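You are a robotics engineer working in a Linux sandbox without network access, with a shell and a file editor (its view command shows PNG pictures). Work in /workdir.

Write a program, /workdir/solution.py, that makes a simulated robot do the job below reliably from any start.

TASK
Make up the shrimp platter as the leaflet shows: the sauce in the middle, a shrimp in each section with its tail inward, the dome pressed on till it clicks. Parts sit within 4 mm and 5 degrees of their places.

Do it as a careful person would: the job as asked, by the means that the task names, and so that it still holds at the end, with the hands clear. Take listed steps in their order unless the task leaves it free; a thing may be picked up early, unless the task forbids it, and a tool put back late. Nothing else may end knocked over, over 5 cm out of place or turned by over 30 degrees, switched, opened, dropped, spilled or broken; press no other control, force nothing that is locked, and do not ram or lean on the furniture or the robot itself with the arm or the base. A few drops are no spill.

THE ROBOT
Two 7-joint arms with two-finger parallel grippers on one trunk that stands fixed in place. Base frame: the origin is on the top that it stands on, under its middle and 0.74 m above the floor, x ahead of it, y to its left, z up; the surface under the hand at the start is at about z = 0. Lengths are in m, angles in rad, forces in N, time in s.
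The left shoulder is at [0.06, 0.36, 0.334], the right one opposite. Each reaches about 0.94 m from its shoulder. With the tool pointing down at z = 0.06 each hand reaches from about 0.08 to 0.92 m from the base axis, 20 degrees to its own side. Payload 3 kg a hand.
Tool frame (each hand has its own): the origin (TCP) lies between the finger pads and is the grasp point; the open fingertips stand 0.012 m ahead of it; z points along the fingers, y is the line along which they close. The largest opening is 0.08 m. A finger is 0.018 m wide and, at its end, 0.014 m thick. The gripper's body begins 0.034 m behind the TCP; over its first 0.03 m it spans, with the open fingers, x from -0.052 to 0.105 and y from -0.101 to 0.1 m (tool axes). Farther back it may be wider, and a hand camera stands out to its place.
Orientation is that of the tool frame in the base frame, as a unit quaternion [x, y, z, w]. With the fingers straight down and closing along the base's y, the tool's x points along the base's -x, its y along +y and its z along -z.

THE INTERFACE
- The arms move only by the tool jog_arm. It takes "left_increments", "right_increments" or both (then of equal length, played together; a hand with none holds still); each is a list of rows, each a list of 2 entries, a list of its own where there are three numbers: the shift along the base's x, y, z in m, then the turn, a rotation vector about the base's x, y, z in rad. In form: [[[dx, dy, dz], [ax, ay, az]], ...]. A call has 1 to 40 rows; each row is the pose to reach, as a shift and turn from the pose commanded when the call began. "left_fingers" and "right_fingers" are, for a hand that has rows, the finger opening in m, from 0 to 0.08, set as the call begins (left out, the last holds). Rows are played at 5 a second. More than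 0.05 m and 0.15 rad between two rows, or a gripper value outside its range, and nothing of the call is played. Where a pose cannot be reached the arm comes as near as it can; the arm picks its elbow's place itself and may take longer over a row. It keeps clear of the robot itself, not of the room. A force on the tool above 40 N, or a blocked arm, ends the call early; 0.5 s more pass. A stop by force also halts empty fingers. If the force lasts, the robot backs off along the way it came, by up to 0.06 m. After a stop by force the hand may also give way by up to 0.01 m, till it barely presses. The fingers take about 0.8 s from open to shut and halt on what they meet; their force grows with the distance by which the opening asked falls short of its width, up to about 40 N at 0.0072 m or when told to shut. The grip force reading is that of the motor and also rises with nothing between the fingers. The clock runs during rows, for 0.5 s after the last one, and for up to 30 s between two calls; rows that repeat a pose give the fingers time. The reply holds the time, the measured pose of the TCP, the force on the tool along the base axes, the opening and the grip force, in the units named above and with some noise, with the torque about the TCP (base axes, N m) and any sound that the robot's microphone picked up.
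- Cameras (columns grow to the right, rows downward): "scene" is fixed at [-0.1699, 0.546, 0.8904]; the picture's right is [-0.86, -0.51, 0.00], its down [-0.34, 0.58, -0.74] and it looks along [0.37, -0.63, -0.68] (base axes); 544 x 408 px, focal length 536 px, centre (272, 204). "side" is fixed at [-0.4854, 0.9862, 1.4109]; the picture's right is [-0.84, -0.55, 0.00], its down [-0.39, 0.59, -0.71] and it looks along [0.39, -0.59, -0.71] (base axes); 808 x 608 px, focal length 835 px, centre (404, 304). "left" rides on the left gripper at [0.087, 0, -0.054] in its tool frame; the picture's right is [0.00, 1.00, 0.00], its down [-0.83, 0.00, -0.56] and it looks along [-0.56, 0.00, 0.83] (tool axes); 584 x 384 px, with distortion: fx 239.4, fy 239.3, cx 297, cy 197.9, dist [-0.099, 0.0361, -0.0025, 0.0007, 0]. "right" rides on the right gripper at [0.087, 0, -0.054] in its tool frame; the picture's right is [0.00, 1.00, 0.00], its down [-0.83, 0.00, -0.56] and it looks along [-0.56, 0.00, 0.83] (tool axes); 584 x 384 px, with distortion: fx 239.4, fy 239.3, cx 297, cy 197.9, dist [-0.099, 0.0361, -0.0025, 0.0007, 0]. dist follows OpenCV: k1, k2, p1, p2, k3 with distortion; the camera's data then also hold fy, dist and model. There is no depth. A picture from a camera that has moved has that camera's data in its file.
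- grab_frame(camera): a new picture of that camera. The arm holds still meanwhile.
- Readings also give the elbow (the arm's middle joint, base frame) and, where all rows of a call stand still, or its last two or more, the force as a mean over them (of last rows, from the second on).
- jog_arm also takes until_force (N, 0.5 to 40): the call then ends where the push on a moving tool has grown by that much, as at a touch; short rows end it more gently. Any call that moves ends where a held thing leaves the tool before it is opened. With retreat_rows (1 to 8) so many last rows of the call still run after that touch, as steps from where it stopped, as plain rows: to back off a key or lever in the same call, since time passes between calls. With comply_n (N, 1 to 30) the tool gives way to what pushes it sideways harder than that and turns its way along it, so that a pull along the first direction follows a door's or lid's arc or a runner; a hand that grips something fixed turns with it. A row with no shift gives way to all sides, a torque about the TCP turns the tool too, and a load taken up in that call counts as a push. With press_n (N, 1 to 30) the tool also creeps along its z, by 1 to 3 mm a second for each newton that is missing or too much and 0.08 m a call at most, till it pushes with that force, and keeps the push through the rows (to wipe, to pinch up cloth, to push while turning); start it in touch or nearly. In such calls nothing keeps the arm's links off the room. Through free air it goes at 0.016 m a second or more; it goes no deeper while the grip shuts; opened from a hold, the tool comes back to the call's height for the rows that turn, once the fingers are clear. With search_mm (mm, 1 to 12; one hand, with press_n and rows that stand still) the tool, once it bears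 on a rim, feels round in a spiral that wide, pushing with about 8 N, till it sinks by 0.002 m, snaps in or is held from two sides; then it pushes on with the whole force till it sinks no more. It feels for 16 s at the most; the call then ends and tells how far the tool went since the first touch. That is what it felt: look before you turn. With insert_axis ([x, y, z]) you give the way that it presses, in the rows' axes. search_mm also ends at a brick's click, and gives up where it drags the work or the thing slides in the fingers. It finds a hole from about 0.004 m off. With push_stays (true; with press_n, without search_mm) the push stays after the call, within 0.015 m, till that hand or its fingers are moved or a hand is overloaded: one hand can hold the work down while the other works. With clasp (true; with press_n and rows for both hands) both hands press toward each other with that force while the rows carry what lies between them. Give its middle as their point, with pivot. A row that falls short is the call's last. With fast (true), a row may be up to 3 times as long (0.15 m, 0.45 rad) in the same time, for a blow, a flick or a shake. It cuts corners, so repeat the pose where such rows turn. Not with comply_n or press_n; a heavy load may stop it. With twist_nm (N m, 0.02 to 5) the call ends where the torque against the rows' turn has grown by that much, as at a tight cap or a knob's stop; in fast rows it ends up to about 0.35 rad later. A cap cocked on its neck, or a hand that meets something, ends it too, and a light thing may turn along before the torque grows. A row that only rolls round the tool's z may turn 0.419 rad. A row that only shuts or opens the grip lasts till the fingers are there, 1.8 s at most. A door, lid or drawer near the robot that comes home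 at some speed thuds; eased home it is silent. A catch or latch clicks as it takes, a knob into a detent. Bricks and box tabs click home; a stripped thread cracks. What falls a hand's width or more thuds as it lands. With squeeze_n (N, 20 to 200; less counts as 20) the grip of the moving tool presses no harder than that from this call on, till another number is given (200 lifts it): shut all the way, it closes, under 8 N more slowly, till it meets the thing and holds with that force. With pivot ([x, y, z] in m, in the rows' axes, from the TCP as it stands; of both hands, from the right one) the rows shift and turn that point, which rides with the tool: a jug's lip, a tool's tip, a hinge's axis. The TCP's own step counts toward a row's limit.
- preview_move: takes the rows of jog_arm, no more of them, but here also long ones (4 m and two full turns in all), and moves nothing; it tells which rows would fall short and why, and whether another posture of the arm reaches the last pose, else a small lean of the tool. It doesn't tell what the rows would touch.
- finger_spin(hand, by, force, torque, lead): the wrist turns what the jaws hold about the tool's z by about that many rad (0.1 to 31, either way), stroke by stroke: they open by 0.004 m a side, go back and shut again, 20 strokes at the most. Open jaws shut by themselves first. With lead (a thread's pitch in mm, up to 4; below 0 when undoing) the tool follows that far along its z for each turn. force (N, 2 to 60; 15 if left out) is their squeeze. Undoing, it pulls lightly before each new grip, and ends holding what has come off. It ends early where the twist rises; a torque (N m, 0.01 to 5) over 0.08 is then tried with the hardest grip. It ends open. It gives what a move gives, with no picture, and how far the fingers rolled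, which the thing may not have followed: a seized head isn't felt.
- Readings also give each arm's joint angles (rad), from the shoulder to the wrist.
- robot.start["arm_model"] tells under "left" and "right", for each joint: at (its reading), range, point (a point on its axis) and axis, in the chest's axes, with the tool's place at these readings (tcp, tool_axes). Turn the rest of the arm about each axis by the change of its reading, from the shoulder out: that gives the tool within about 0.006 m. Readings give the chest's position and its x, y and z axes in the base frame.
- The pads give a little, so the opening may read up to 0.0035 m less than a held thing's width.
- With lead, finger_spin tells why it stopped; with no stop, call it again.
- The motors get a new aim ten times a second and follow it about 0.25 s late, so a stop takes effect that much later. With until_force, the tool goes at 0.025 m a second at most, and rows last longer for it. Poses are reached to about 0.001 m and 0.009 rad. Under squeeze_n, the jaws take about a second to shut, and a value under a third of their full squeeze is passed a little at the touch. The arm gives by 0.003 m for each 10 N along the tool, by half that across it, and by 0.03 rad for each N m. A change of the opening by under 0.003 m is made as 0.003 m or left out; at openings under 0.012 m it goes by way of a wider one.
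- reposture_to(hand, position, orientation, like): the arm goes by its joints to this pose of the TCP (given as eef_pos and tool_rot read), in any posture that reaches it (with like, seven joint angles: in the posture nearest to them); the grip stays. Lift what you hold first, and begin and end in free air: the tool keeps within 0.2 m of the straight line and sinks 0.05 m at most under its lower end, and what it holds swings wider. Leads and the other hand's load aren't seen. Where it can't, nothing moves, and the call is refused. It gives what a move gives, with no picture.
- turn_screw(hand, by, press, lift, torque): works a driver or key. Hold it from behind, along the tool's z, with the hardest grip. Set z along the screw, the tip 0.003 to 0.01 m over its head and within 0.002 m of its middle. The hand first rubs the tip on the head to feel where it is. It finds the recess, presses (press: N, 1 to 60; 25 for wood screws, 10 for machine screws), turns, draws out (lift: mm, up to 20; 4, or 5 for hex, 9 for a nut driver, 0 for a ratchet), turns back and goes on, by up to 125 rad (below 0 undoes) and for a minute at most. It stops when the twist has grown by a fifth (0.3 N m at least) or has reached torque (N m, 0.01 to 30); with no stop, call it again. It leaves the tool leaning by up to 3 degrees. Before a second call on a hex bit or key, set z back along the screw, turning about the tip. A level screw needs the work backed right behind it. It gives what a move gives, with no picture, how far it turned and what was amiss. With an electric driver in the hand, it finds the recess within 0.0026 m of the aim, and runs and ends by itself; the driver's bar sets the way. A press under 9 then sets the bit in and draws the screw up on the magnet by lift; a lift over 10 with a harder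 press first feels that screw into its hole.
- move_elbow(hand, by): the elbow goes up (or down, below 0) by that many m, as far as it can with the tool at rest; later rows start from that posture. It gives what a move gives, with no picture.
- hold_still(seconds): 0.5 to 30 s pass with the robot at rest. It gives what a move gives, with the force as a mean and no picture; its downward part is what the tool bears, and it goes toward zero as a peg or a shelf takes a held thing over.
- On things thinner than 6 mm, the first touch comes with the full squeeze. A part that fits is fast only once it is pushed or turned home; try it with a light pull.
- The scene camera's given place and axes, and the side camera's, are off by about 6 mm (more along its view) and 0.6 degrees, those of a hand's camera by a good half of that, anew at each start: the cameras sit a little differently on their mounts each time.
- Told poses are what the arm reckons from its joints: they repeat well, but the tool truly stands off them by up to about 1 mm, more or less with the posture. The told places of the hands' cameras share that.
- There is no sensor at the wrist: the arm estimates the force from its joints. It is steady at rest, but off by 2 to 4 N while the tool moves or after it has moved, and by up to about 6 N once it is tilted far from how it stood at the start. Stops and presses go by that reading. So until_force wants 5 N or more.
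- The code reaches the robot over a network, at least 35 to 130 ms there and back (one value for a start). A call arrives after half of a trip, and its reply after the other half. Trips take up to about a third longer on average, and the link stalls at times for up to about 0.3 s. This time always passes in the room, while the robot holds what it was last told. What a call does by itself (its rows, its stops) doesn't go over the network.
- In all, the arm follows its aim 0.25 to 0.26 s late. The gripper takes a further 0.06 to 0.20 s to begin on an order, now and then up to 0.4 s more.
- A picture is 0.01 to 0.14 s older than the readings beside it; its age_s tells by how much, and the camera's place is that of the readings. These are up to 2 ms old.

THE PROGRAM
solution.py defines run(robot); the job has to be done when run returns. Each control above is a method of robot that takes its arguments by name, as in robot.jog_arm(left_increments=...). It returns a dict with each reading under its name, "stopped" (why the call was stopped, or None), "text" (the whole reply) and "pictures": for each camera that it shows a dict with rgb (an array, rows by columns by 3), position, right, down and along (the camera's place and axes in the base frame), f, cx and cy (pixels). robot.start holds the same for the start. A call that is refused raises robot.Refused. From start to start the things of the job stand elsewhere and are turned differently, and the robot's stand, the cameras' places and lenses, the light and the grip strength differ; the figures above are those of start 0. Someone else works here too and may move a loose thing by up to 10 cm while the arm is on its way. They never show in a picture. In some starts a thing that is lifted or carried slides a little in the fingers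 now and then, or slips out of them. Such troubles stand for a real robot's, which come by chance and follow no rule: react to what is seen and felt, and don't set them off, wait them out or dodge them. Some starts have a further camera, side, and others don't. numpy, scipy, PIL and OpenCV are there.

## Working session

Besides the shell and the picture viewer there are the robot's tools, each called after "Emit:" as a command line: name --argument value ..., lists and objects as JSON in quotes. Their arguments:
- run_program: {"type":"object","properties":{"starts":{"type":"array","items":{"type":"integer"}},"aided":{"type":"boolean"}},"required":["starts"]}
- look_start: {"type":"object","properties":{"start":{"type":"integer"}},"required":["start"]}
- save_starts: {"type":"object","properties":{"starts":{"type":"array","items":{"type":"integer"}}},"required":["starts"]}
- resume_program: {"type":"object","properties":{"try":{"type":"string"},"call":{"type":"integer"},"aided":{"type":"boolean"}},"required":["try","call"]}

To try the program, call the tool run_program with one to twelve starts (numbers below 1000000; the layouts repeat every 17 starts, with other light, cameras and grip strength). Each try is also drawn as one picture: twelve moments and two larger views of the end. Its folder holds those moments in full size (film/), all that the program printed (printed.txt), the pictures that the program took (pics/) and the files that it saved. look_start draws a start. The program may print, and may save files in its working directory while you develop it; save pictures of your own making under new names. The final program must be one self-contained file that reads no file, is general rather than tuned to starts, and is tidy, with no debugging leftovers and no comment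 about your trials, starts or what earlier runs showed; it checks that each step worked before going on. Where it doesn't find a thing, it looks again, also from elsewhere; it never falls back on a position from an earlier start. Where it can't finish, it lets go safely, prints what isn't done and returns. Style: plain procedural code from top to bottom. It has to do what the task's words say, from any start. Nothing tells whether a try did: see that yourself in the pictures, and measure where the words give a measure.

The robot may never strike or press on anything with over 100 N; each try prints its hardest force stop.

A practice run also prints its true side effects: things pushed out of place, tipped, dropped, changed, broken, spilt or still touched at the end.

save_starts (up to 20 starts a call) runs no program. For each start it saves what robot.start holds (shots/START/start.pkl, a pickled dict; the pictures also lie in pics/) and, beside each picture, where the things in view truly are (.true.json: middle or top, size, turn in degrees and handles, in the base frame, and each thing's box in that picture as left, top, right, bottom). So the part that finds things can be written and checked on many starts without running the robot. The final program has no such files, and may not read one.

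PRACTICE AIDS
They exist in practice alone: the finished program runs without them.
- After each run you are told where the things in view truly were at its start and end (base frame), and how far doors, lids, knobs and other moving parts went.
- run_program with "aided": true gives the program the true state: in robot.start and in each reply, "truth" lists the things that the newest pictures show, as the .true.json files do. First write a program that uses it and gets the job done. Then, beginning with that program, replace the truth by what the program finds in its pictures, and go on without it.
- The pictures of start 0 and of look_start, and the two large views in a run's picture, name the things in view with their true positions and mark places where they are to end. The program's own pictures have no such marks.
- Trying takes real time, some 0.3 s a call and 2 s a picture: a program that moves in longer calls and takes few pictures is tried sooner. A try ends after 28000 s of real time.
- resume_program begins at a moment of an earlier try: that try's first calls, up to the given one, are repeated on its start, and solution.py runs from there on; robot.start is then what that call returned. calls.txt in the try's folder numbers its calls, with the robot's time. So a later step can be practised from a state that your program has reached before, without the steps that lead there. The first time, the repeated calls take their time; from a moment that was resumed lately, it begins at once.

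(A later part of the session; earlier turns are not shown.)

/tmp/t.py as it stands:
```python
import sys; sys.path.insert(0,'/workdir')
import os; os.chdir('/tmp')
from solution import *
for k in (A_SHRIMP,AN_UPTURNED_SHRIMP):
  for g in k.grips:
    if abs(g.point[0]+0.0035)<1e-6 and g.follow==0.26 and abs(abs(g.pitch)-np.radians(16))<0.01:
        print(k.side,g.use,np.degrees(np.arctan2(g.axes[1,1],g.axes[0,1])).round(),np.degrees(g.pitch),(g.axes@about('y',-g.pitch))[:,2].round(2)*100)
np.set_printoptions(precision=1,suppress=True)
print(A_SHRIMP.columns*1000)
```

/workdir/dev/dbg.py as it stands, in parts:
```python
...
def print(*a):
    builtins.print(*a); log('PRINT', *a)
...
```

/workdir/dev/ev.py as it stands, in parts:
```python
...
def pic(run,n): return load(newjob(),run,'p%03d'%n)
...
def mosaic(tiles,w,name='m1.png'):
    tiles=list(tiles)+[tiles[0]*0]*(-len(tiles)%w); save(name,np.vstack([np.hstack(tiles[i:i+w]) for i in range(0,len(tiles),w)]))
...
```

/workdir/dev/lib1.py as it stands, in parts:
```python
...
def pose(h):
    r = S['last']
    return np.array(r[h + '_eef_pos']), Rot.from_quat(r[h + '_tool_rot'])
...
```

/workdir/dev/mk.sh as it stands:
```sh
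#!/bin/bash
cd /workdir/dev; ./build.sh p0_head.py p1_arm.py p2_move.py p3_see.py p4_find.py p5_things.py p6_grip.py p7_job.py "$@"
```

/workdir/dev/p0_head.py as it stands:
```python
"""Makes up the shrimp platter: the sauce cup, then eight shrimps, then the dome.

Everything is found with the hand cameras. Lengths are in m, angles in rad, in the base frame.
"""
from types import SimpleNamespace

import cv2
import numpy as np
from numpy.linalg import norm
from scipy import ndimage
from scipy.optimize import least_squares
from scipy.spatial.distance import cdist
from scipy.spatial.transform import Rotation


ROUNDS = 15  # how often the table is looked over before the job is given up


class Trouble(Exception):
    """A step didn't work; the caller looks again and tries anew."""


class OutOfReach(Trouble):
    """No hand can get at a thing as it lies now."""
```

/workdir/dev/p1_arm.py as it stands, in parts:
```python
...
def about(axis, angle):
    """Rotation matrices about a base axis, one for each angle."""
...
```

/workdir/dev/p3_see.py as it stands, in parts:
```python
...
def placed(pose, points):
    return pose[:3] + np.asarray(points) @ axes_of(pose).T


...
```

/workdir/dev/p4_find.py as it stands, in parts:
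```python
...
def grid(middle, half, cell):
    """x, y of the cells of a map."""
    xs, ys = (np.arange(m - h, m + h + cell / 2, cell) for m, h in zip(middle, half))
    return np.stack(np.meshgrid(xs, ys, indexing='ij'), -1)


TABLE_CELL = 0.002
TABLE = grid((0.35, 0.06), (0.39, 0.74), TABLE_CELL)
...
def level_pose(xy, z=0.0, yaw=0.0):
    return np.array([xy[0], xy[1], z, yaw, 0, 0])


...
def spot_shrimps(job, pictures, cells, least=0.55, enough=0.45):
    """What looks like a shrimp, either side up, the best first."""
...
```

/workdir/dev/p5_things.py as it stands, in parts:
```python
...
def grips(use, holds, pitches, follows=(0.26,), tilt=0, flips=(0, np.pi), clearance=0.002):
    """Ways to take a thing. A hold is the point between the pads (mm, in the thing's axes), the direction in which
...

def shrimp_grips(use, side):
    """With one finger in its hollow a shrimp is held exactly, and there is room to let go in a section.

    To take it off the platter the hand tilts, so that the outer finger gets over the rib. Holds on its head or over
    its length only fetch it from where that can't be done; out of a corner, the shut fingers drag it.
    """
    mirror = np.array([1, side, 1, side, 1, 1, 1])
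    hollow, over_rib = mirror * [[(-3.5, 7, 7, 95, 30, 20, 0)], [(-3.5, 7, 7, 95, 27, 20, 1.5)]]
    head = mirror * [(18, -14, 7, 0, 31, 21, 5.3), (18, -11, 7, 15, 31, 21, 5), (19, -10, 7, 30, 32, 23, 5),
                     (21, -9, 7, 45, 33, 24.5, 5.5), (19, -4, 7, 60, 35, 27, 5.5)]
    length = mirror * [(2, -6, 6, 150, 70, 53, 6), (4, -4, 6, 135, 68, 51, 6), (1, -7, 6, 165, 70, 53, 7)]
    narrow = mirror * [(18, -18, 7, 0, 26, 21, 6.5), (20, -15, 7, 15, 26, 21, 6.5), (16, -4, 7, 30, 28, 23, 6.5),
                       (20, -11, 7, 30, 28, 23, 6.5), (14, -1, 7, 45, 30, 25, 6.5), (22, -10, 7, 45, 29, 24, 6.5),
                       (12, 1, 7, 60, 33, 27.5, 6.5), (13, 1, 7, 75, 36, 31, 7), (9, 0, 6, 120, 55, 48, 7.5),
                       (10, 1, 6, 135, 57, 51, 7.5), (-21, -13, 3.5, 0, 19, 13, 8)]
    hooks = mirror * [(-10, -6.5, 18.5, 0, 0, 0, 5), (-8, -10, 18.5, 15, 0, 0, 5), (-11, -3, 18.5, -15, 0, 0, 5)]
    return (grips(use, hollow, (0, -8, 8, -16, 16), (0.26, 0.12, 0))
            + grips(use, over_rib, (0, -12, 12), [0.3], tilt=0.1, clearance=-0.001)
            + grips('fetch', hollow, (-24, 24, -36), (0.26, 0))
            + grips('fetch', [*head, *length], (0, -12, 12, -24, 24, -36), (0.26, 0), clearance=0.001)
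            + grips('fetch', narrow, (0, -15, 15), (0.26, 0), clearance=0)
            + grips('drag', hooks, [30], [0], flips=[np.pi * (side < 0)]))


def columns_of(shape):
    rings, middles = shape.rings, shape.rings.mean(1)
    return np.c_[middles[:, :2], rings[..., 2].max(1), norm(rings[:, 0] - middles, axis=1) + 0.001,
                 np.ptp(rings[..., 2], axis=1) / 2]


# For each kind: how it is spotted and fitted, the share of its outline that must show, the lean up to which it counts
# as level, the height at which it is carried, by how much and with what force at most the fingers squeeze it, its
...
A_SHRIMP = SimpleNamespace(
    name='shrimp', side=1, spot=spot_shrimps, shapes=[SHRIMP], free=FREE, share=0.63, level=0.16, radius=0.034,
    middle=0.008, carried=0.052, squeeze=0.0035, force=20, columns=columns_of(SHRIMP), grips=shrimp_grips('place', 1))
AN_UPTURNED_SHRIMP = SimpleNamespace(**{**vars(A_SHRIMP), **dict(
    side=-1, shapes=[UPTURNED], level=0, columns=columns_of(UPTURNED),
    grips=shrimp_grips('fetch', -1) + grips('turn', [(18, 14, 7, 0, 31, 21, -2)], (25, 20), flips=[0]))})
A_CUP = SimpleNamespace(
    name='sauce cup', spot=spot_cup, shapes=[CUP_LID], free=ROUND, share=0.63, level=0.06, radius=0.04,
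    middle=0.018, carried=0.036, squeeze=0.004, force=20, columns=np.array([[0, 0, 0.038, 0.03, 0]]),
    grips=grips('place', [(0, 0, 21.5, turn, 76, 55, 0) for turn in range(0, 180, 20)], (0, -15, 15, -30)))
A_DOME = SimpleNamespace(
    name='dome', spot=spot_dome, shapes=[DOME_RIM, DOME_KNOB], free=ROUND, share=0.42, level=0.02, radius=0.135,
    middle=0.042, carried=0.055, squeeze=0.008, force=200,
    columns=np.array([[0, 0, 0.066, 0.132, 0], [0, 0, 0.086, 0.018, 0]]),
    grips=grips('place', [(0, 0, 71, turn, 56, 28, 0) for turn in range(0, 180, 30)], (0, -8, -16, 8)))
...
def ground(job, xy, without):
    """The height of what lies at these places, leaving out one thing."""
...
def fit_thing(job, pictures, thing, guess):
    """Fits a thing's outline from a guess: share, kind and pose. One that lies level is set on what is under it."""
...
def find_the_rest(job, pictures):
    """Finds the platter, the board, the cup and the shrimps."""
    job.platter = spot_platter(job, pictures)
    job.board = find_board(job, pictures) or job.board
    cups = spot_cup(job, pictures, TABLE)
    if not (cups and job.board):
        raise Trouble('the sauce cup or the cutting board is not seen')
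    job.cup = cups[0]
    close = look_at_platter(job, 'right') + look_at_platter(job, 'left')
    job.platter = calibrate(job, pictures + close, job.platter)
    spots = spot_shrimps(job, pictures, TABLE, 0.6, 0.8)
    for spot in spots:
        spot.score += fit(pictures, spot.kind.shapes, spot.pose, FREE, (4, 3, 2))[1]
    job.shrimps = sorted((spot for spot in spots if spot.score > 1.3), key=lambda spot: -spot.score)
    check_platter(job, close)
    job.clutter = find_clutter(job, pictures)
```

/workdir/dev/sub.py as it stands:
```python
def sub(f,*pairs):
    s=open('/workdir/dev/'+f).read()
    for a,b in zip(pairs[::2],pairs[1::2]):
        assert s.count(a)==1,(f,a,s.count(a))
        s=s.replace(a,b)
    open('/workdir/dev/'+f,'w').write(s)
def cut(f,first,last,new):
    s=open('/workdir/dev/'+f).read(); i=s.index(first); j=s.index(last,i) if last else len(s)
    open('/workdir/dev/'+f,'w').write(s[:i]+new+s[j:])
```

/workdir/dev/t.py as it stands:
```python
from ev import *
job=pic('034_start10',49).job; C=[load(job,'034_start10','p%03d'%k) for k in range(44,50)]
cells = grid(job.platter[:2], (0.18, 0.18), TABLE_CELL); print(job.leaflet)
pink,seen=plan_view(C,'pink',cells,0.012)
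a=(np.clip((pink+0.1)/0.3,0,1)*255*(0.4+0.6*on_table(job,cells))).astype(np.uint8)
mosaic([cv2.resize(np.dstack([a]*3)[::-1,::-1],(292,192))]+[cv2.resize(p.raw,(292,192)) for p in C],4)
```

```bash
cd /workdir/dev && cat > /tmp/e.py <<'E'
import sys; sys.path.insert(0,'/workdir/dev')
from sub import *
cut('p5_things.py','def shrimp_grips','def columns_of','''def shrimp_grips(use, side):
    """With one finger in its hollow a shrimp is held exactly, and there is room to let go in a section.

    Fingers that point toward its thin tail hold it less well. To take it off the platter the hand tilts, so that the
    outer finger gets over the rib. Holds on its head or over its length only fetch it from where that can't be done;
    out of a corner, the shut fingers drag it.
    """
    mirror = np.array([1, side, 1, side, 1, 1, 1])
    hollow, low, over_rib = mirror * [[(-3.5, 7, 7, 95, 30, 20, 0)], [(-3.5, 7, 6, 95, 30, 20, 0)],
                                      [(-3.5, 7, 7, 95, 27, 20, 1.5)]]
    head = mirror * [(18, -14, 7, 0, 31, 21, 5.3), (18, -11, 7, 15, 31, 21, 5), (19, -10, 7, 30, 32, 23, 5.3),
                     (21, -9, 7, 45, 33, 24.5, 5.8), (19, -4, 7, 60, 35, 27, 6.3)]
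    length = mirror * [(2, -6, 5, 150, 70, 53, 7.5), (4, -4, 5, 135, 68, 51, 7.5), (1, -7, 5, 165, 70, 53, 9)]
    narrow = mirror * [(18, -18, 7, 0, 26, 21, 7), (20, -15, 7, 15, 26, 21, 7), (16, -4, 7, 30, 28, 23, 7),
                       (20, -11, 7, 30, 28, 23, 7), (14, -1, 7, 45, 30, 25, 7), (22, -10, 7, 45, 29, 24, 7),
                       (12, 1, 7, 60, 33, 27.5, 7.5), (13, 1, 7, 75, 36, 31, 8), (9, 0, 5, 120, 55, 48, 10),
                       (10, 1, 5, 135, 57, 51, 10), (-21, -13, 3.5, 0, 19, 13, 10)]
    hooks = mirror * [(-10, -6.5, 18.5, 0, 0, 0, 6), (-8, -10, 18.5, 15, 0, 0, 6), (-11, -3, 18.5, -15, 0, 0, 6)]
    in_hollow = (grips(use, hollow, (0, -8, 8), (0.26, 0.12, 0))
                 + grips(use, low, (-16, 16), (0.26, 0.12, 0), clearance=0)
                 + grips(use, over_rib, (0, -12, 12), [0.3], tilt=0.1, clearance=-0.001)
                 + grips('fetch', hollow, (-24, 24, -36), (0.26, 0), clearance=0))
    for grip in in_hollow:
        toward_tail = -(grip.axes @ about('y', -grip.pitch))[0, 2]
        grip.cost += 15 * max(0, toward_tail - 0.18)
    return (in_hollow + grips('fetch', [*head, *length], (0, -12, 12, -24, 24, -36), (0.26, 0), clearance=0.0005)
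            + grips('fetch', narrow, (0, -15, 15), (0.26, 0), clearance=0)
            + grips('drag', hooks, [30], [0], flips=[np.pi * (side < 0)]))


''')
sub('p5_things.py',"""    spots = spot_shrimps(job, pictures, TABLE, 0.6, 0.8)
    for spot in spots:
""","""    job.shrimps, spots = [], spot_shrimps(job, pictures, TABLE, 0.6, 0.8)
    for spot in spots:
        spot.pose[2] = min(0.008, ground(job, placed(spot.pose, spot.kind.columns[:, :3])[:, :2], None).mean())
""")
E
python /tmp/e.py; ./mk.sh dbg.py; python /tmp/t.py | head -3; python sv.py 036_start13 036_start14 2>&1 | tail -12 | cut -c1-200
```

```text
1 place 95.0 -16.0 [-27.  -2. -96.]
1 place 95.0 16.0 [ 27.   2. -96.]
1 place -85.0 -16.0 [ 27.   2. -96.]
036_start13 6 8 of 8 s2 s2 s1 s2 s1 s2 s1 s4 t12
036_start13 50 8 of 8 M1 M1 M1 M1 M0 s1 s2 s0 t13
036_start13 66 8 of 8 M1 M1 M1 M1 M1 s2 s1 s1 t14
036_start13 94 8 of 8 M1 M1 M0 M0 M1 M0 s4 s1 t14
036_start13 108 8 of 8 M1 M1 M1 M0 M1 M1 s4 s2 t14
036_start14 6 8 of 8 s1 s1 s1 s3 s2 s1 s3 s3 t11
036_start14 20 8 of 8 s1 s1 s1 s3 s1 s2 s6 s3 t11
```

Emit:
run_program --starts '[217,213,214,222]' --aided true

```text
start 217: the program ran to its end; ended at 934 s after 613 calls; force stops 0; side effects: none; picture: runs/037_start217/film.png
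truly, at the start (base frame, m): blue shrimp platter middle [0.382, 0.137, 0.012], turned -86.0 degrees; cocktail sauce cup middle [0.407, -0.088, 0.026], turned -178.0 degrees; cooked shrimp middle [0.208, -0.084, 0.016], turned 14.0 degrees; cooked shrimp middle [0.097, 0.087, 0.008], turned -14.0 degrees; cooked shrimp middle [0.189, -0.274, 0.014], turned 13.0 degrees; cooked shrimp middle [0.472, -0.322, 0.008], turned 15.0 degrees; cooked shrimp middle [0.216, -0.159, 0.016], turned 144.0 degrees; cooked shrimp middle [0.34, -0.255, 0.016], turned -11.0 degrees; cooked shrimp middle [0.451, -0.164, 0.016], turned 4.0 degrees; cooked shrimp middle [0.492, -0.231, 0.012], turned -95.0 degrees; clear platter dome middle [0.334, 0.448, 0.042], turned 89.0 degrees; shrimp platter leaflet middle [0.639, -0.259, 0.133], turned -91.0 degrees; chicken piece middle [0.367, -0.36, 0.02], turned -97.0 degrees; blue cutting board middle [0.34, -0.174, 0.004], turned -91.0 degrees; chicken piece middle [0.367, -0.421, 0.02], turned -71.0 degrees; celery piece middle [0.306, -0.36, 0.017], turned -75.0 degrees
truly, at the end (base frame, m): blue shrimp platter middle [0.382, 0.137, 0.012], turned -86.0 degrees; cocktail sauce cup middle [0.382, 0.137, 0.025], turned 92.0 degrees; cooked shrimp middle [0.436, 0.204, 0.015], turned 48.0 degrees; cooked shrimp middle [0.107, 0.083, 0.008], turned -8.0 degrees; cooked shrimp middle [0.327, 0.069, 0.015], turned -132.0 degrees; cooked shrimp middle [0.372, 0.223, 0.015], turned 94.0 degrees; cooked shrimp middle [0.391, 0.051, 0.015], turned -85.0 degrees; cooked shrimp middle [0.449, 0.083, 0.015], turned -41.0 degrees; cooked shrimp middle [0.468, 0.146, 0.015], turned 3.0 degrees; cooked shrimp middle [0.492, -0.231, 0.012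], turned -95.0 degrees; clear platter dome middle [0.334, 0.448, 0.042], turned 89.0 degrees; blue cutting board middle [0.34, -0.174, 0.004], turned -91.0 degrees
truly, parts that move: small cooker dial turns from 0 (shut) to 180 (open) degrees: 0 at the start, 0 to 0 on the way, 0 at the end
stopped (left hand): the held thing left the tool; the commanded pose is now the measured one; looking again
the shrimp is not where it was seen; looking again
the shrimp is not where it was seen; looking again
the shrimp is not where it was seen; looking again
the shrimp has slipped out of the fingers; looking again
Not done: 2 of the sections lack a shrimp that lies right; the dome is not pressed home
VERDICT  cup 0.0 z25 1.4/-1/0 203.2/162/0 1.3/-1/0 2.0/0/0 1.0/1/0 1.4/0/0 1.0/-1/0 299.6/-9/18 dome 314.7 z42
calls 613 pics 110 time 934 cpu 111

start 213: the program ran to its end; ended at 712 s after 492 calls; force stops 0; side effects: none; picture: runs/037_start213/film.png
truly, at the start (base frame, m): blue shrimp platter middle [0.368, 0.28, 0.012], turned -90.0 degrees; cocktail sauce cup middle [0.259, -0.101, 0.026], turned 178.0 degrees; cooked shrimp middle [0.197, 0.066, 0.012], turned 173.0 degrees; cooked shrimp middle [0.474, -0.23, 0.008], turned 9.0 degrees; cooked shrimp middle [0.497, -0.005, 0.016], turned -177.0 degrees; cooked shrimp middle [0.345, -0.003, 0.016], turned -17.0 degrees; cooked shrimp middle [0.502, 0.102, 0.015], turned 76.0 degrees; cooked shrimp middle [0.331, -0.141, 0.015], turned -172.0 degrees; cooked shrimp middle [0.124, -0.002, 0.008], turned -10.0 degrees; cooked shrimp middle [0.477, -0.109, 0.016], turned -88.0 degrees; clear platter dome middle [0.272, 0.613, 0.042], turned -106.0 degrees; shrimp platter leaflet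 middle [0.64, -0.109, 0.133], turned -90.0 degrees; blue cutting board middle [0.358, -0.01, 0.004], turned -90.0 degrees; chicken piece middle [0.367, -0.21, 0.02], turned -97.0 degrees
truly, at the end (base frame, m): blue shrimp platter middle [0.368, 0.28, 0.012], turned -90.0 degrees; cocktail sauce cup middle [0.369, 0.28, 0.025], turned -48.0 degrees; cooked shrimp middle [0.367, 0.368, 0.015], turned 90.0 degrees; cooked shrimp middle [0.307, 0.34, 0.015], turned 134.0 degrees; cooked shrimp middle [0.308, 0.217, 0.015], turned -135.0 degrees; cooked shrimp middle [0.456, 0.283, 0.015], turned 0.0 degrees; cooked shrimp middle [0.371, 0.194, 0.015], turned -90.0 degrees; cooked shrimp middle [0.427, 0.344, 0.015], turned 46.0 degrees; cooked shrimp middle [0.282, 0.278, 0.015], turned -180.0 degrees; cooked shrimp middle [0.432, 0.22, 0.015], turned -45.0 degrees; clear platter dome middle [0.368, 0.28, 0.056], turned -106.0 degrees; blue cutting board middle [0.358, -0.01, 0.004], turned -90.0 degrees
stopped (right hand): the held thing left the tool; the commanded pose is now the measured one; looking again
The shrimp platter is made up and its dome has clicked home.
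VERDICT  cup 1.0 z25 1.6/0/0 1.7/-1/0 0.3/0/0 1.6/0/0 1.2/0/0 1.6/1/0 0.7/0/0 1.3/0/0 dome 0.0 z56
calls 492 pics 76 time 712 cpu 64

start 214: the program ran to its end; ended at 1108 s after 707 calls; force stops 0; side effects: none; picture: runs/037_start214/film.png
truly, at the start (base frame, m): blue shrimp platter middle [0.368, 0.08, 0.012], turned -90.0 degrees; cocktail sauce cup middle [0.466, -0.125, 0.026], turned -30.0 degrees; cooked shrimp middle [0.495, -0.216, 0.016], turned 66.0 degrees; cooked shrimp middle [0.268, -0.208, 0.016], turned 20.0 degrees; cooked shrimp middle [0.257, -0.344, 0.015], turned 19.0 degrees; cooked shrimp middle [0.095, -0.163, 0.008], turned -53.0 degrees; cooked shrimp middle [0.358, -0.208, 0.016], turned 10.0 degrees; cooked shrimp middle [0.389, -0.325, 0.016], turned -143.0 degrees; cooked shrimp middle [0.174, -0.085, 0.008], turned -87.0 degrees; cooked shrimp middle [0.476, -0.314, 0.016], turned 164.0 degrees; clear platter dome middle [0.421, 0.39, 0.042], turned 9.0 degrees; shrimp platter leaflet middle [0.642, -0.315, 0.133], turned -90.0 degrees; chicken piece middle [0.367, -0.41, 0.02], turned -97.0 degrees; blue cutting board middle [0.358, -0.21, 0.004], turned -90.0 degrees; chicken piece middle [0.367, -0.471, 0.02], turned -71.0 degrees; celery piece middle [0.306, -0.41, 0.017], turned -75.0 degrees
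truly, at the end (base frame, m): blue shrimp platter middle [0.369, 0.081, 0.012], turned -90.0 degrees; cocktail sauce cup middle [0.37, 0.079, 0.025], turned 150.0 degrees; cooked shrimp middle [0.305, 0.139, 0.015], turned 135.0 degrees; cooked shrimp middle [0.455, 0.082, 0.015], turned -3.0 degrees; cooked shrimp middle [0.292, -0.345, 0.014], turned 52.0 degrees; cooked shrimp middle [0.366, 0.167, 0.015], turned 88.0 degrees; cooked shrimp middle [0.431, 0.02, 0.015], turned -48.0 degrees; cooked shrimp middle [0.429, 0.142, 0.015], turned 46.0 degrees; cooked shrimp middle [0.309, 0.018, 0.015], turned -134.0 degrees; cooked shrimp middle [0.371, -0.006, 0.015], turned -90.0 degrees; clear platter dome middle [0.421, 0.39, 0.042], turned 9.0 degrees; celery piece middle [0.306, -0.41, 0.017], turned -75.0 degrees; sausage piece middle [0.245, -0.41, 0.02], turned -106.0 degrees; chicken piece middle [0.367, -0.41, 0.02], turned -97.0 degrees; celery piece middle [0.306, -0.471, 0.017], turned -94.0 degrees; sausage piece middle [0.245, -0.471, 0.02], turned -91.0 degrees
truly, parts that move: third window sash turns from 0 (shut) to 80 (open) degrees: 0 at the start, 0 to 0 on the way, 0 at the end
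the shrimp has slipped out of the fingers; looking again
the shrimp has slipped out of the fingers; looking again
the shrimp has slipped out of the fingers; looking again
the shrimp has slipped out of the fingers; looking again
the shrimp has slipped out of the fingers; looking again
Not done: 1 of the sections lack a shrimp that lies right; the dome is not pressed home
VERDICT  cup 2.2 z25 2.3/0/0 1.2/-3/0 353.2/126/14 1.2/-2/0 1.3/-3/0 1.7/1/0 0.3/1/0 0.3/0/0 dome 313.3 z42
calls 707 pics 119 time 1108 cpu 114

start 222: the program ran to its end; ended at 826 s after 553 calls; force stops 0; side effects: none; picture: runs/037_start222/film.png
truly, at the start (base frame, m): blue shrimp platter middle [0.538, 0.19, 0.012], turned 92.0 degrees; cocktail sauce cup middle [0.448, -0.027, 0.026], turned -90.0 degrees; cooked shrimp middle [0.253, 0.266, 0.008], turned -2.0 degrees; cooked shrimp middle [0.101, -0.021, 0.008], turned 129.0 degrees; cooked shrimp middle [0.22, -0.239, 0.013], turned 175.0 degrees; cooked shrimp middle [0.35, 0.2, 0.008], turned 110.0 degrees; cooked shrimp middle [0.514, -0.14, 0.012], turned -89.0 degrees; cooked shrimp middle [0.479, -0.252, 0.012], turned 173.0 degrees; cooked shrimp middle [0.277, 0.097, 0.008], turned -113.0 degrees; cooked shrimp middle [0.358, -0.182, 0.016], turned -110.0 degrees; clear platter dome middle [0.284, 0.488, 0.042], turned 84.0 degrees; shrimp platter leaflet middle [0.651, -0.191, 0.133], turned -91.0 degrees; blue cutting board middle [0.358, -0.11, 0.004], turned -90.0 degrees; chicken piece middle [0.367, -0.31, 0.02], turned -97.0 degrees
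truly, at the end (base frame, m): blue shrimp platter middle [0.538, 0.19, 0.012], turned 92.0 degrees; cocktail sauce cup middle [0.538, 0.19, 0.025], turned -89.0 degrees; cooked shrimp middle [0.603, 0.133, 0.015], turned -44.0 degrees; cooked shrimp middle [0.624, 0.197, 0.015], turned 0.0 degrees; cooked shrimp middle [0.452, 0.185, 0.015], turned -178.0 degrees; cooked shrimp middle [0.594, 0.256, 0.015], turned 48.0 degrees; cooked shrimp middle [0.472, 0.247, 0.015], turned 137.0 degrees; cooked shrimp middle [0.48, 0.126, 0.015], turned -131.0 degrees; cooked shrimp middle [0.543, 0.104, 0.015], turned -90.0 degrees; cooked shrimp middle [0.532, 0.278, 0.015], turned 91.0 degrees; clear platter dome middle [0.538, 0.19, 0.056], turned 153.0 degrees; blue cutting board middle [0.358, -0.11, 0.004], turned -90.0 degrees; shrimp platter leaflet middle [0.651, -0.191, 0.133], turned -91.0 degrees
something is in the way of the sauce cup; looking again
The shrimp platter is made up and its dome has clicked home.
VERDICT  cup 0.0 z25 0.7/-1/0 2.1/-2/0 0.6/0/0 2.1/1/0 1.4/0/0 0.8/2/0 0.6/-2/0 1.7/-1/0 dome 0.0 z56
calls 553 pics 79 time 826 cpu 69
```

```bash
cd /workdir/dev && W=170 ./lg 037_start217 0 2000 "choose\|PRINT\|STOP\|SHORT\|REFUSED\|REACH\|fingers 1\|fingers 2[0-4]\|fingers 4" | cut -c1-150 | tail -n +9 | head -70
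```

```text
[141] PRINT stopped (left hand): the held thing left the tool
[195] CH (0.448 0.082 0.007 y-43.4) right place op 27 dir 95 pitch 0 follow 0.30 cost 1.5 rise 0.0 [ 0.8 0.5 0. 2.1 -0. 0.4 1.5]
[210] fingers 16.5 -> 20.2 12 N
[221] CH (0.220 -0.154 0.008 y150.0) left place op 30 dir 95 pitch 0 cost 0.0 rise 0.0 [ 1.3 0.4 -0. 2.2 0. 0.5 -2.3]
[236] fingers 16.5 -> 20.2 14 N
[252] CH (0.206 -0.084 0.004 y20.0) left place op 30 dir -85 pitch 0 cost 5.6 rise 2.5 [ 1.3 0.2 -0. 2.5 0. 0.4 -1.4]
[263] fingers 16.5 -> 20.2 12 N
[280] CH (0.492 -0.230 0.001 y90.0) left fetch [20. 11. 7.] op 28 dir -30 pitch 0 cost 15.2 rise 3.2 [ 0.9 0.8 0. 1.5 -0. 0.8 0.4]
[285] PRINT the shrimp is not where it was seen
[335] CH (0.435 0.203 0.007 y46.2) left place op 27 dir 95 pitch 0 follow 0.30 cost 1.5 rise 0.0 [ 0.5 0.1 -0.1 2.6 -0. 0.5 1.3]
[347] fingers 16.5 -> 20.2 12 N
[359] CH (0.492 -0.230 0.001 y90.0) left fetch [20. 15. 7.] op 26 dir -15 pitch 0 cost 15.2 rise 3.2 [ 0.9 0.8 -0. 1.5 0. 0.8 0.7]
[363] PRINT the shrimp is not where it was seen
[410] CH (0.492 -0.230 0.001 y90.0) left fetch [18. 18. 7.] op 26 dir 0 pitch 0 cost 15.2 rise 3.2 [ 0.9 0.8 0. 1.5 -0. 0.8 1. ]
[414] PRINT the shrimp is not where it was seen
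[462] CH (0.188 -0.274 0.002 y10.0) left place op 30 dir -85 pitch 8 cost 18.5 rise 5.1 [ 1.1 0.6 0.3 1.9 -0. 0.7 -1.6]
[468] CH (0.189 -0.274 0.004 y12.1 l15.7) left fetch op 30 dir -85 pitch 24 cost 8.1 rise 1.5 [ 1.1 0.6 0.3 1.9 -0. 0.6 -1.5]
[478] fingers 16.5 -> 18.3 8 N
[479] fingers 13.4 -> 17.4 15 N
[489] CH (0.320 -0.100 0.008 y-71.5) left place op 30 dir -85 pitch 0 cost 0.0 rise 0.0 [ 1.1 0.4 -0. 2.3 0. 0.5 -3.3]
[501] fingers 16.5 -> 20.2 12 N
[524] CH (0.470 -0.322 0.000 y20.0) right place op 27 dir 95 pitch 0 follow 0.30 cost 7.1 rise 2.5 [-0.2 0.2 0.3 2.7 0.1 0.4 -0.5]
[539] fingers 16.5 -> 16.8 2 N
[541] CH (0.471 -0.323 0.000 y15.0) right fetch [19. -4. 7.] op 35 dir 60 pitch 0 cost 6.3 rise 0.0 [ 0.1 0.2 0. 2.6 -0. 0.3 0.4]
[552] fingers 23.5 -> 23.7 0 N
[553] fingers 20.4 -> 21.8 6 N
[554] fingers 17.3 -> 21.0 12 N
[565] CH (0.320 -0.100 0.008 y34.3) right place op 30 dir 95 pitch 0 cost 0.0 rise 0.0 [ 0.9 0. -0.1 2.8 0. 0.3 0.1]
[576] fingers 16.5 -> 19.9 14 N
[592] CH (0.096 0.086 0.000 y-10.0) right place [-3.5 7. 6. ] op 30 dir 95 pitch -16 cost 2.8 rise 0.0 [ 0.5 0.4 0.8 2.5 -0. 0.4 1.4]
[604] fingers 16.5 -> 20.4 13 N
[605] PRINT the shrimp has slipped out of the fingers
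[613] PRINT Not done: 2 of the sections lack a shrimp that lies right; the dome is not pressed home
[613] PRINT VERDICT cup 0.0 z25 1.4/-1/0 203.2/162/0 1.3/-1/0 2.0/0/0 1.0/1/0 1.4/0/0 1.0/-1/0 299.6/-9/18 dome 314.7 z42
[613] PRINT calls 613 pics 110 time 934 cpu 111
```

```bash
cd /workdir/dev && W=170 ./lg 037_start214 0 2000 "choose\|PRINT\|STOP\|SHORT\|REFUSED\|REACH\|fingers 1\|fingers 2[0-4]\|fingers 4" | cut -c1-150 | tail -n +3 | head -70
```

```text
[99] fingers 16.5 -> 20.5 10 N
[114] CH (0.268 -0.208 0.008 y20.0) left place op 30 dir -85 pitch 0 cost 0.0 rise 0.0 [ 1.2 0.5 0. 2. -0. 0.6 -1.5]
[125] fingers 16.5 -> 20.5 9 N
[141] CH (0.390 -0.326 0.006 y-140.0) left place op 30 dir 95 pitch 0 cost 0.6 rise 0.5 [ 1.1 1. -0. 1.1 0. 1. -1.2]
[153] fingers 16.5 -> 20.5 13 N
[172] CH (0.498 -0.216 0.004 y60.0) right place op 30 dir 95 pitch 0 cost 3.5 rise 1.8 [ 0.3 0.2 0. 2.6 -0. 0.4 -0.8]
[187] CH (0.495 -0.218 0.008 y65.2) left place op 30 dir -85 pitch 0 cost 0.0 rise 0.0 [ 0.9 0.8 -0. 1.5 0. 0.9 -1. ]
[203] CH (0.495 -0.218 0.008 y65.7) left place op 30 dir -85 pitch -8 cost 0.7 rise 0.0 [ 1.1 0.9 -0.1 1.3 0. 1. -0.9]
[213] fingers 16.5 -> 20.2 9 N
[230] CH (0.478 -0.314 0.006 y170.0) right place op 30 dir -85 pitch 0 cost 0.0 rise 0.0 [ 0.1 0.2 -0. 2.7 0. 0.3 0.2]
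[244] fingers 16.5 -> 20.2 13 N
[260] CH (0.258 -0.344 0.000 y20.0) left place op 27 dir -85 pitch 0 follow 0.30 cost 5.0 rise 1.8 [ 0.7 1.2 0.9 1.2 -0.9 1.3 -1. ]
[269] CH (0.256 -0.342 0.005 y19.2 l19.6) left place op 30 dir -85 pitch 8 follow 0.12 cost 2.2 rise 0.0 [ 0.7 1.2 1. 1.2 -0.9 1.3 -1.1]
[279] fingers 16.5 -> 19.4 10 N
[280] STOP jog_arm stopped in row 3 (left hand): the held thing left the tool
[280] PRINT the shrimp has slipped out of the fingers
[341] CH (0.302 0.138 0.007 y131.8) right place op 27 dir -85 pitch 0 follow 0.30 cost 1.5 rise 0.0 [1. 0.4 0.1 2.1 0. 0.7 1.9]
[355] fingers 16.5 -> 20.2 15 N
[366] CH (0.264 -0.346 0.002 y20.0) left place op 27 dir -85 pitch 0 follow 0.30 cost 1.5 rise 0.0 [ 0.8 1.2 0.9 1.2 -0.9 1.3 -1.1]
[375] CH (0.262 -0.344 0.005 y21.8 l17.3) left place op 30 dir -85 pitch 8 follow 0.00 cost 3.0 rise 0.1 [ 0.8 1. 0.6 1.4 -0.6 1. -1.1]
[385] fingers 16.5 -> 19.1 9 N
[386] STOP jog_arm stopped in row 3 (left hand): the held thing left the tool
[386] PRINT the shrimp has slipped out of the fingers
[444] CH (0.268 -0.348 0.001 y30.0) left place op 27 dir -85 pitch 0 follow 0.30 cost 3.3 rise 1.2 [ 0.8 1.1 0.8 1.2 -0.7 1.2 -0.9]
[451] CH (0.265 -0.345 0.004 y27.3 l16.1) left place op 30 dir -85 pitch 8 follow 0.12 cost 1.8 rise 0.1 [ 0.8 1.2 0.9 1.1 -0.8 1.3 -1. ]
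[461] fingers 16.5 -> 19.1 8 N
[462] STOP jog_arm stopped in row 3 (left hand): the held thing left the tool
[462] PRINT the shrimp has slipped out of the fingers
[519] CH (0.176 -0.086 0.000 y-90.0) left place op 30 dir 95 pitch 0 cost 0.0 rise 0.0 [ 1.2 0.2 0.1 2.5 -0.1 0.4 -0.1]
[532] fingers 16.5 -> 20.2 13 N
[545] CH (0.098 -0.164 0.000 y-60.0) left place op 30 dir -85 pitch 0 cost 0.0 rise 0.0 [ 0.8 0.5 0.6 2.3 -0.5 0.5 -2.2]
[557] fingers 16.5 -> 20.2 12 N
[574] CH (0.365 0.164 0.007 y88.7) right place op 27 dir 95 pitch 0 follow 0.30 cost 1.5 rise 0.0 [ 0.9 0.5 0.2 2. 0. 0.7 -0.6]
[588] fingers 16.5 -> 20.5 9 N
[599] CH (0.274 -0.350 0.000 y30.0) left place op 27 dir -85 pitch 0 follow 0.30 cost 5.0 rise 1.8 [ 0.8 1.1 0.8 1.1 -0.7 1.2 -1. ]
[609] CH (0.272 -0.347 0.004 y31.8 l14.3) left place [-3.5 7. 6. ] op 30 dir -85 pitch 16 follow 0.12 cost 3.4 rise 0.0 [ 1. 1. 0.3 1.2 -0.1 1. -1.2]
[621] fingers 16.5 -> 18.4 5 N
[622] PRINT the shrimp has slipped out of the fingers
[681] CH (0.284 -0.348 0.002 y40.0) left place op 27 dir -85 pitch 0 follow 0.30 cost 2.1 rise 0.5 [ 0.9 1.1 0.6 1.1 -0.5 1.1 -0.9]
[688] CH (0.282 -0.347 0.003 y36.5 l14.1) left place op 30 dir -85 pitch 8 follow 0.12 cost 2.0 rise 0.6 [ 0.9 1.1 0.6 1.1 -0.6 1.2 -0.9]
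[698] fingers 16.5 -> 20.5 9 N
[699] PRINT the shrimp has slipped out of the fingers
[707] PRINT Not done: 1 of the sections lack a shrimp that lies right; the dome is not pressed home
[707] PRINT VERDICT cup 2.2 z25 2.3/0/0 1.2/-3/0 353.2/126/14 1.2/-2/0 1.3/-3/0 1.7/1/0 0.3/1/0 0.3/0/0 dome 313.3 z42
[707] PRINT calls 707 pics 119 time 1108 cpu 114
```

```bash
cd /workdir/dev && W=200 ./lg 037_start217 279 286 | cut -c1-200;  W=200 ./lg 037_start217 592 606 | cut -c1-200; W=200 ./lg 037_start214 260 281 | cut -c1-200; cat ev.py | head -60
```

```text
[280] PP [49] (0.381 0.136 0.000 y4.8) [0. 0.] share 0.96
[280] LS [49] (0.435 0.202 0.007 y47.0) moved 3.0 share 0.97 err [-0.8 -1.2 0. ] yaw -0.0 REL [-1. -0.2] -2.8
[280] CH (0.492 -0.230 0.001 y90.0) left fetch [20. 11. 7.] op 28 dir -30 pitch 0 cost 15.2 rise 3.2 [ 0.9 0.8 0. 1.5 -0. 0.8 0.4]
[285] locate shrimpUP pic [50] (0.492 -0.230 0.001 y90.0) moved 0.0 share 0.54 err [ 0. 1. -2.7] yaw 0.0 tilt 18 
[285] PRINT the shrimp is not where it was seen
[592] PP [107] (0.381 0.136 0.000 y4.5) [0. 0.] share 0.76
[592] LS [107] (0.372 0.222 0.007 y93.8) moved 4.9 share 0.98 err [ 0.2 -0.4 0. ] yaw -0.2 REL [0.1 0.3] -0.7
[592] CH (0.096 0.086 0.000 y-10.0) right place [-3.5 7. 6. ] op 30 dir 95 pitch -16 cost 2.8 rise 0.0 [ 0.5 0.4 0.8 2.5 -0. 0.4 1.4]
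[597] LS [108] (0.096 0.086 0.000 y-14.4) moved 0.4 share 0.99 err [-0.7 -0.9 0. ] yaw -0.4 
[600] LS [109] (0.096 0.086 0.000 y-14.7) moved 0.2 share 0.97 err [-0.8 -0.7 0. ] yaw -0.7 
[603] feel 0.5 [-0.2 0.4 -0.3] z 14.4 F [ 0.8 -1.3 0.3]
[604] fingers 16.5 -> 20.4 13 N
[605] PRINT the shrimp has slipped out of the fingers
[260] PP [39] (0.368 0.079 0.000 y0.0) [0. 0.] share 0.88
[260] LS [39] (0.371 -0.007 0.007 y-88.6) moved 3.7 share 0.93 err [ 0.2 -0.8 0. ] yaw 0.4 REL [0.7 1.2] 1.4
[260] CH (0.258 -0.344 0.000 y20.0) left place op 27 dir -85 pitch 0 follow 0.30 cost 5.0 rise 1.8 [ 0.7 1.2 0.9 1.2 -0.9 1.3 -1. ]
[269] LS [40] (0.256 -0.342 0.005 y19.2 l19.6) moved 5.6 share 0.99 err [-0.9 -1. -0.8] yaw 1.2 tilt 19 
[269] CH (0.256 -0.342 0.005 y19.2 l19.6) left place op 30 dir -85 pitch 8 follow 0.12 cost 2.2 rise 0.0 [ 0.7 1.2 1. 1.2 -0.9 1.3 -1.1]
[272] LS [41] (0.255 -0.342 0.005 y19.4 l19.6) moved 0.3 share 0.99 err [-1.2 -1. -0.9] yaw 1.4 tilt 19 
[272] LS [40, 41] (0.255 -0.342 0.005 y19.3 l19.5) moved 0.1 share 1.00 
[275] LS [42] (0.256 -0.342 0.006 y19.5 l18.8) moved 0.8 share 0.99 err [-0.8 -0.6 -0.2] yaw 1.5 tilt 19 
[275] LS [40, 41, 42] (0.255 -0.342 0.005 y19.3 l19.3) moved 0.9 share 0.98 
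[278] feel 1.0 [ 0.1 0.7 -0.7] z 23.0 F [ 0.1 1.4 -0.1]
[279] fingers 16.5 -> 19.4 10 N
[280] STOP jog_arm stopped in row 3 (left hand): the held thing left the tool
[280] PRINT the shrimp has slipped out of the fingers
import pickle,glob,os,time,sys
exec(''.join(open('/workdir/dev/'+f).read() for f in ('p0_head.py','p1_arm.py','p2_move.py','p3_see.py','p4_find.py','p5_things.py','p6_grip.py','p7_job.py')))
np.set_printoptions(precision=1,suppress=True,linewidth=200)
RUNS=['010_start1','010_start7','010_start16','010_start9','010_start12','010_start6','014_start114','014_start107','014_start2','014_start109']
def newjob(): return SimpleNamespace(mount={h:np.zeros(6) for h in SIDE},wood={},leaflet=None)
def load(job,run,name):
    r=pickle.load(open(f'/workdir/runs/{run}/{name}.pkl','rb')); h=list(r['pictures'])[0]; job.now=r['now']
    if r['pictures'][h]['rgb'].ndim<3: r['pictures'][h]['rgb']=cv2.imdecode(r['pictures'][h]['rgb'],1)
    if 'state' in r: job.__dict__.update(r['state'])
    p=read_picture(job,h,r['pictures'][h]); p.truth=r.get('truth',[]); p.raw=r['pictures'][h]['rgb']; p.name=name; p.hand=h; p.tool=tool_pose(job,h); p.job=job; return p
def pic(run,n): return load(newjob(),run,'p%03d'%n)
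def names(run,pre): return sorted(os.path.basename(f)[:-4] for f in glob.glob(f'/workdir/runs/{run}/{pre}.pkl'))
def setup(run):
    job=newjob(); S=[load(job,run,n) for n in 'sl1 sl0 sl2 sr1 sr0 sr2'.split()]
    T=pickle.load(open(f'/workdir/runs/{run}/truth.pkl','rb')); job.g=lambda n:[o for o in T if n in o['name']]
    job.leaflet,job.platter,m=pickle.load(open(f'/workdir/dev/cache_{run}.pkl','rb'))
    for h in SIDE: job.mount[h][:]=m[h]
    return job,S
def save(name,img): cv2.imwrite('/workdir/dev/'+name,np.ascontiguousarray(img[...,::-1]) if img.ndim==3 else img)
def mosaic(tiles,w,name='m1.png'):
    tiles=list(tiles)+[tiles[0]*0]*(-len(tiles)%w); save(name,np.vstack([np.hstack(tiles[i:i+w]) for i in range(0,len(tiles),w)]))
def true_pose(p,name='cooked',near=None):
    near=p.tool[0] if near is None else near
    o=min([o for o in p.truth if name in o['name']],key=lambda o:norm(np.subtract(o['centre'],near)[:2]))
    return level_pose(o['centre'],o['centre'][2]-o['size'][2]/2,np.radians(o['yaw']))
def overlay(p,shapes,pose,k=3,half=70,reach=3,edges=False):
    im=cv2.resize(p.raw,None,fx=k,fy=k,interpolation=cv2.INTER_CUBIC)
    for sh in shapes:
        pts,uv,n=outline(p,sh,pose)
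        for u in uv: cv2.circle(im,tuple(((u+.5)*k).astype(int).tolist()),1,(0,255,0),-1)
        if edges:
            e=find_edges(p,sh,pose,reach)
            for u in e[1][e[3]]: cv2.circle(im,tuple(((u+.5)*k).astype(int).tolist()),1,(255,255,0),-1)
    if half is None: return im
    c=(project(p,pose[:3]+0.01*UP)*k).astype(int); im=np.pad(im,((half*k,)*2,(half*k,)*2,(0,0)))
    return im[c[1]:c[1]+2*half*k,c[0]:c[0]+2*half*k]
def gaps(hand,q,oq):
    P=ball_places(hand, q); out=[]
    for nm,B in (('mast',STAND_BALLS[5:21]),('brk',STAND_BALLS[:5]),('arm',arm_balls(OTHER[hand],oq))):
        G=cdist(P,B[:,:3])-B[:,3]-BALLS[:,3,None]; G[LINK_OF_BALL<2]=9; i,j=np.unravel_index(G.argmin(),G.shape)
        out.append('%s %.0f (L%d b%d %s)'%(nm,G.min()*1000,LINK_OF_BALL[i],i,(P[i]*100).round().astype(int)))
    return ' '.join(out)
def gaps(hand,q,oq):
    P=ball_places(hand,q); out=[]
    b=np.hypot(P[:,0]-.06,abs(P[:,1])-.36)-.1; f=np.where(P[:,2]>.145,np.hypot(np.maximum(b,0),P[:,2]-.145),b)-BALLS[:,3]
    O=arm_balls(OTHER[hand],oq)-[0,0,0,.03]
    for nm,G in [(nm,(cdist(P,B[:,:3])-B[:,3]-BALLS[:,3,None]).min(1)) for nm,B in (('mast',STAND_BALLS[5:21]),('brk',STAND_BALLS[:5]),('col',STAND_BALLS[21:]),('sh',O[:3]),('arm',O[3:]))]+[('foot',f)]:
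        a,h=G[(LINK_OF_BALL>=2)&(LINK_OF_BALL<6)].min()*1000,G[LINK_OF_BALL==6].min()*1000
        out.append('%s %s/%s'%(nm,'%.0f'%a if a<70 else '-','%.0f'%h if h<70 else '-') if min(a,h)<70 else '')
    return ' '.join(out)
```

```bash
cd /workdir/dev && cat > /tmp/t.py <<'E'
exec(open('/workdir/dev/ev.py').read())
a=pic('037_start217',50); b=pic('037_start217',109); c=pic('037_start214',42); d=pic('037_start214',41)
mosaic([a.raw,b.raw,c.raw,d.raw],2)
E
python /tmp/t.py
```

```text
(no output)
```

View /workdir/dev/m1.png

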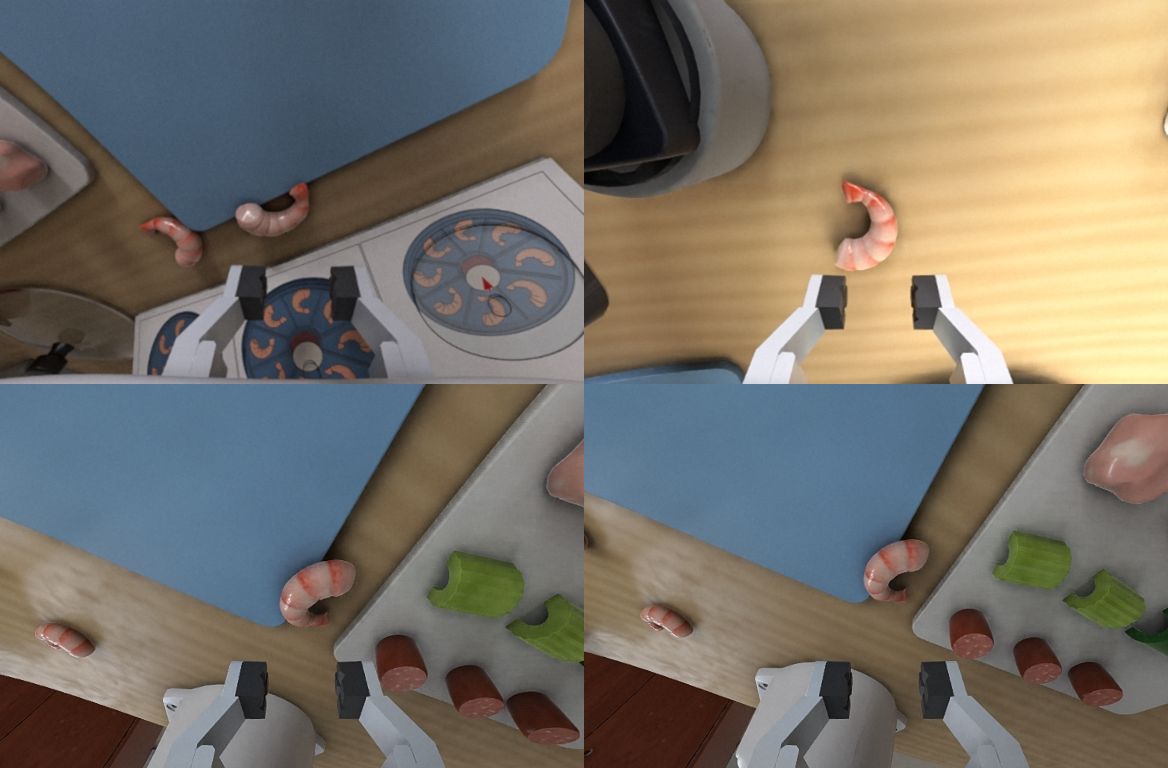

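```bash
cd /workdir/dev && cat sv.py; sed -n '/^def fit(/,/^def /p' p3_see.py; cat > /tmp/t.py <<'E'
exec(open('/workdir/dev/ev.py').read())
a=pic('037_start217',50); job=a.job
job.cup=SimpleNamespace(kind=A_CUP,pose=level_pose(job.platter,0.007)); job.dome=SimpleNamespace(kind=A_DOME,pose=level_pose([.33,.45])); job.shrimps=[]
cells=grid((0.492,-0.23),[0.144]*2,TABLE_CELL)
for g in spot_shrimps(job,[a],cells):
    for kind,dy in ((g.kind,0),(A_SHRIMP if g.kind is not A_SHRIMP else AN_UPTURNED_SHRIMP,np.pi)):
        gg=SimpleNamespace(kind=kind,pose=g.pose+[0,0,0,dy,0,0])
        s,k,p=fit_thing(job,[a],gg,gg); print(g.pose[:2]*1000,'%.2f'%g.score,k.side,'%.2f'%s,p[:3]*1000,np.degrees(p[3:]))
E
python /tmp/t.py
```

```text
# replay the surveys of runs offline
from ev import *
import re
def surveys(run):
    L=open(f'/workdir/runs/{run}/log.txt').read().split('\n')
    for i,l in enumerate(L):
        m=re.search(r'platter pic \[([\d, ]+)\]',l)
        if m and 'survey' in L[i-1]: yield eval('['+m.group(1)+']')
def replay(run,ns,looks):
    job=pic(run,ns[-1]+0).job; job.looks=looks; job.shrimps=[]; job.held=None
    W=[load(job,run,'p%03d'%k) for k in range(max(0,ns[0]-6),ns[0])]; C=[load(job,run,'p%03d'%k) for k in ns]
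    for p in W+C: p.mount=job.mount[p.hand]
    T={}
    for p in W+C:
        for o in p.truth: T[tuple(np.round(o['centre'],3))]=o
    job.dome=(spot_dome(job,W,TABLE)or[SimpleNamespace(kind=A_DOME,pose=level_pose([0,1]))])[0]
    if norm(job.dome.pose[:2]-job.platter[:2])<0.1: job.dome.pose[:2]=0,1
    import ev
    ev.look_at_platter=lambda job,hand:[p for p in C if p.hand==hand]
    t=time.time(); find_the_rest(job,W); t=time.time()-t
    S=[o for o in T.values() if 'cooked' in o['name']]; out=[]
    for s in job.shrimps:
        o=min(S,key=lambda o:norm(middle(s)-o['centre'])); e=norm((middle(s)-o['centre'])[:2])*1000
        bad=e>(2.5 if s.measured else 9) or (s.kind is A_SHRIMP)!=(o['tilt']<90)
        out.append(('M' if s.measured else 's')+('%.0f'%e)+('u'*(s.kind is not A_SHRIMP))+('!!'*int(bad)))
    print(run,ns[0],len(job.shrimps),'of',len(S),' '.join(out),'t%.0f'%t,flush=True)
    return job,W,C
if __name__=='__main__':
    for run in sys.argv[1:]:
        for k,ns in enumerate(surveys(run)):
            try: replay(run,ns,k+1)
            except Trouble as e: print(run,ns[0],e)
def fit(pictures, shapes, pose, free, reaches=(8, 5, 3, 2)):
    """Moves the free entries of a pose till the outline lies on the edges; also returns the share of it that does.

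    Blur and shadows make a shrimp look thicker or thinner all round; that swell is found along with its pose.
    """
    pose, swell = np.array(pose, float), 0.0
    pairs = [(picture, shape) for picture in pictures for shape in shapes]
    unit = np.array([0.001, 0.001, 0.001, 0.04, 0.04, 0.04])[free]
    stiffness = np.r_[np.full(len(free), 0.2), 1 if shapes[0].tone == 'pink' else 100]
    for reach in reaches:
        edges = [find_edges(picture, shape, pose, reach) for picture, shape in pairs]
        if sum(edge[3].sum() for edge in edges) < 20:
            return pose, 0.0

        def errors(change):
            trial = pose.copy()
            trial[free] += change[:-1] * unit
            off = np.concatenate([misses(pair[0], trial, edge) for pair, edge in zip(pairs, edges)]) + change[-1]
            return np.r_[softened(off, 0.25 * reach), stiffness * change]
        change = least_squares(errors, np.zeros(len(free) + 1), max_nfev=12).x
        pose[free] += change[:-1] * unit
        swell = change[-1]
    edges = [find_edges(picture, shape, pose, 4) for picture, shape in pairs]
    near = sum((abs(misses(pair[0], pose, edge) + swell) < 1.1).sum() for pair, edge in zip(pairs, edges))
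    return pose, near / max(sum(len(edge[0]) for edge in edges), 40)


[ 382. -374.] 0.85 1 0.00 [ 374.4 -349.5   19.7] [112.   20.3 -10.9]
[ 382. -374.] 0.85 -1 0.00 [ 382. -374.    5.] [320.   0.   0.]
[ 472. -318.] 0.82 1 0.86 [ 471.3 -323.2    0. ] [16.3  0.   0. ]
[ 472. -318.] 0.82 -1 0.52 [ 475.3 -313.2    5.1] [165.   11.5   0.2]
[ 356. -354.] 0.76 -1 0.00 [ 362.2 -328.1   23.7] [330.4  -9.2 -32.4]
[ 356. -354.] 0.76 1 0.00 [ 356. -354.    5.] [510.   0.   0.]
[ 490. -234.] 0.73 -1 0.53 [ 480.9 -232.8   12.8] [ 60.3 -13.7   5.5]
[ 490. -234.] 0.73 1 0.85 [ 489.6 -232.2    2.8] [264.2  -0.2  19.7]
[ 500. -320.] 0.59 1 0.00 [ 489.8 -329.2   -7.9] [182.5 -30.4  55.9]
[ 500. -320.] 0.59 -1 0.00 [ 483.1 -320.8    0.3] [360.9 -37.2  44. ]
[ 348. -298.] 0.56 -1 0.52 [ 355.6 -290.6   17.7] [299.1  33.5  -3.5]
[ 348. -298.] 0.56 1 0.59 [ 350.8 -290.7   20.6] [481.   46.9   2.2]
```

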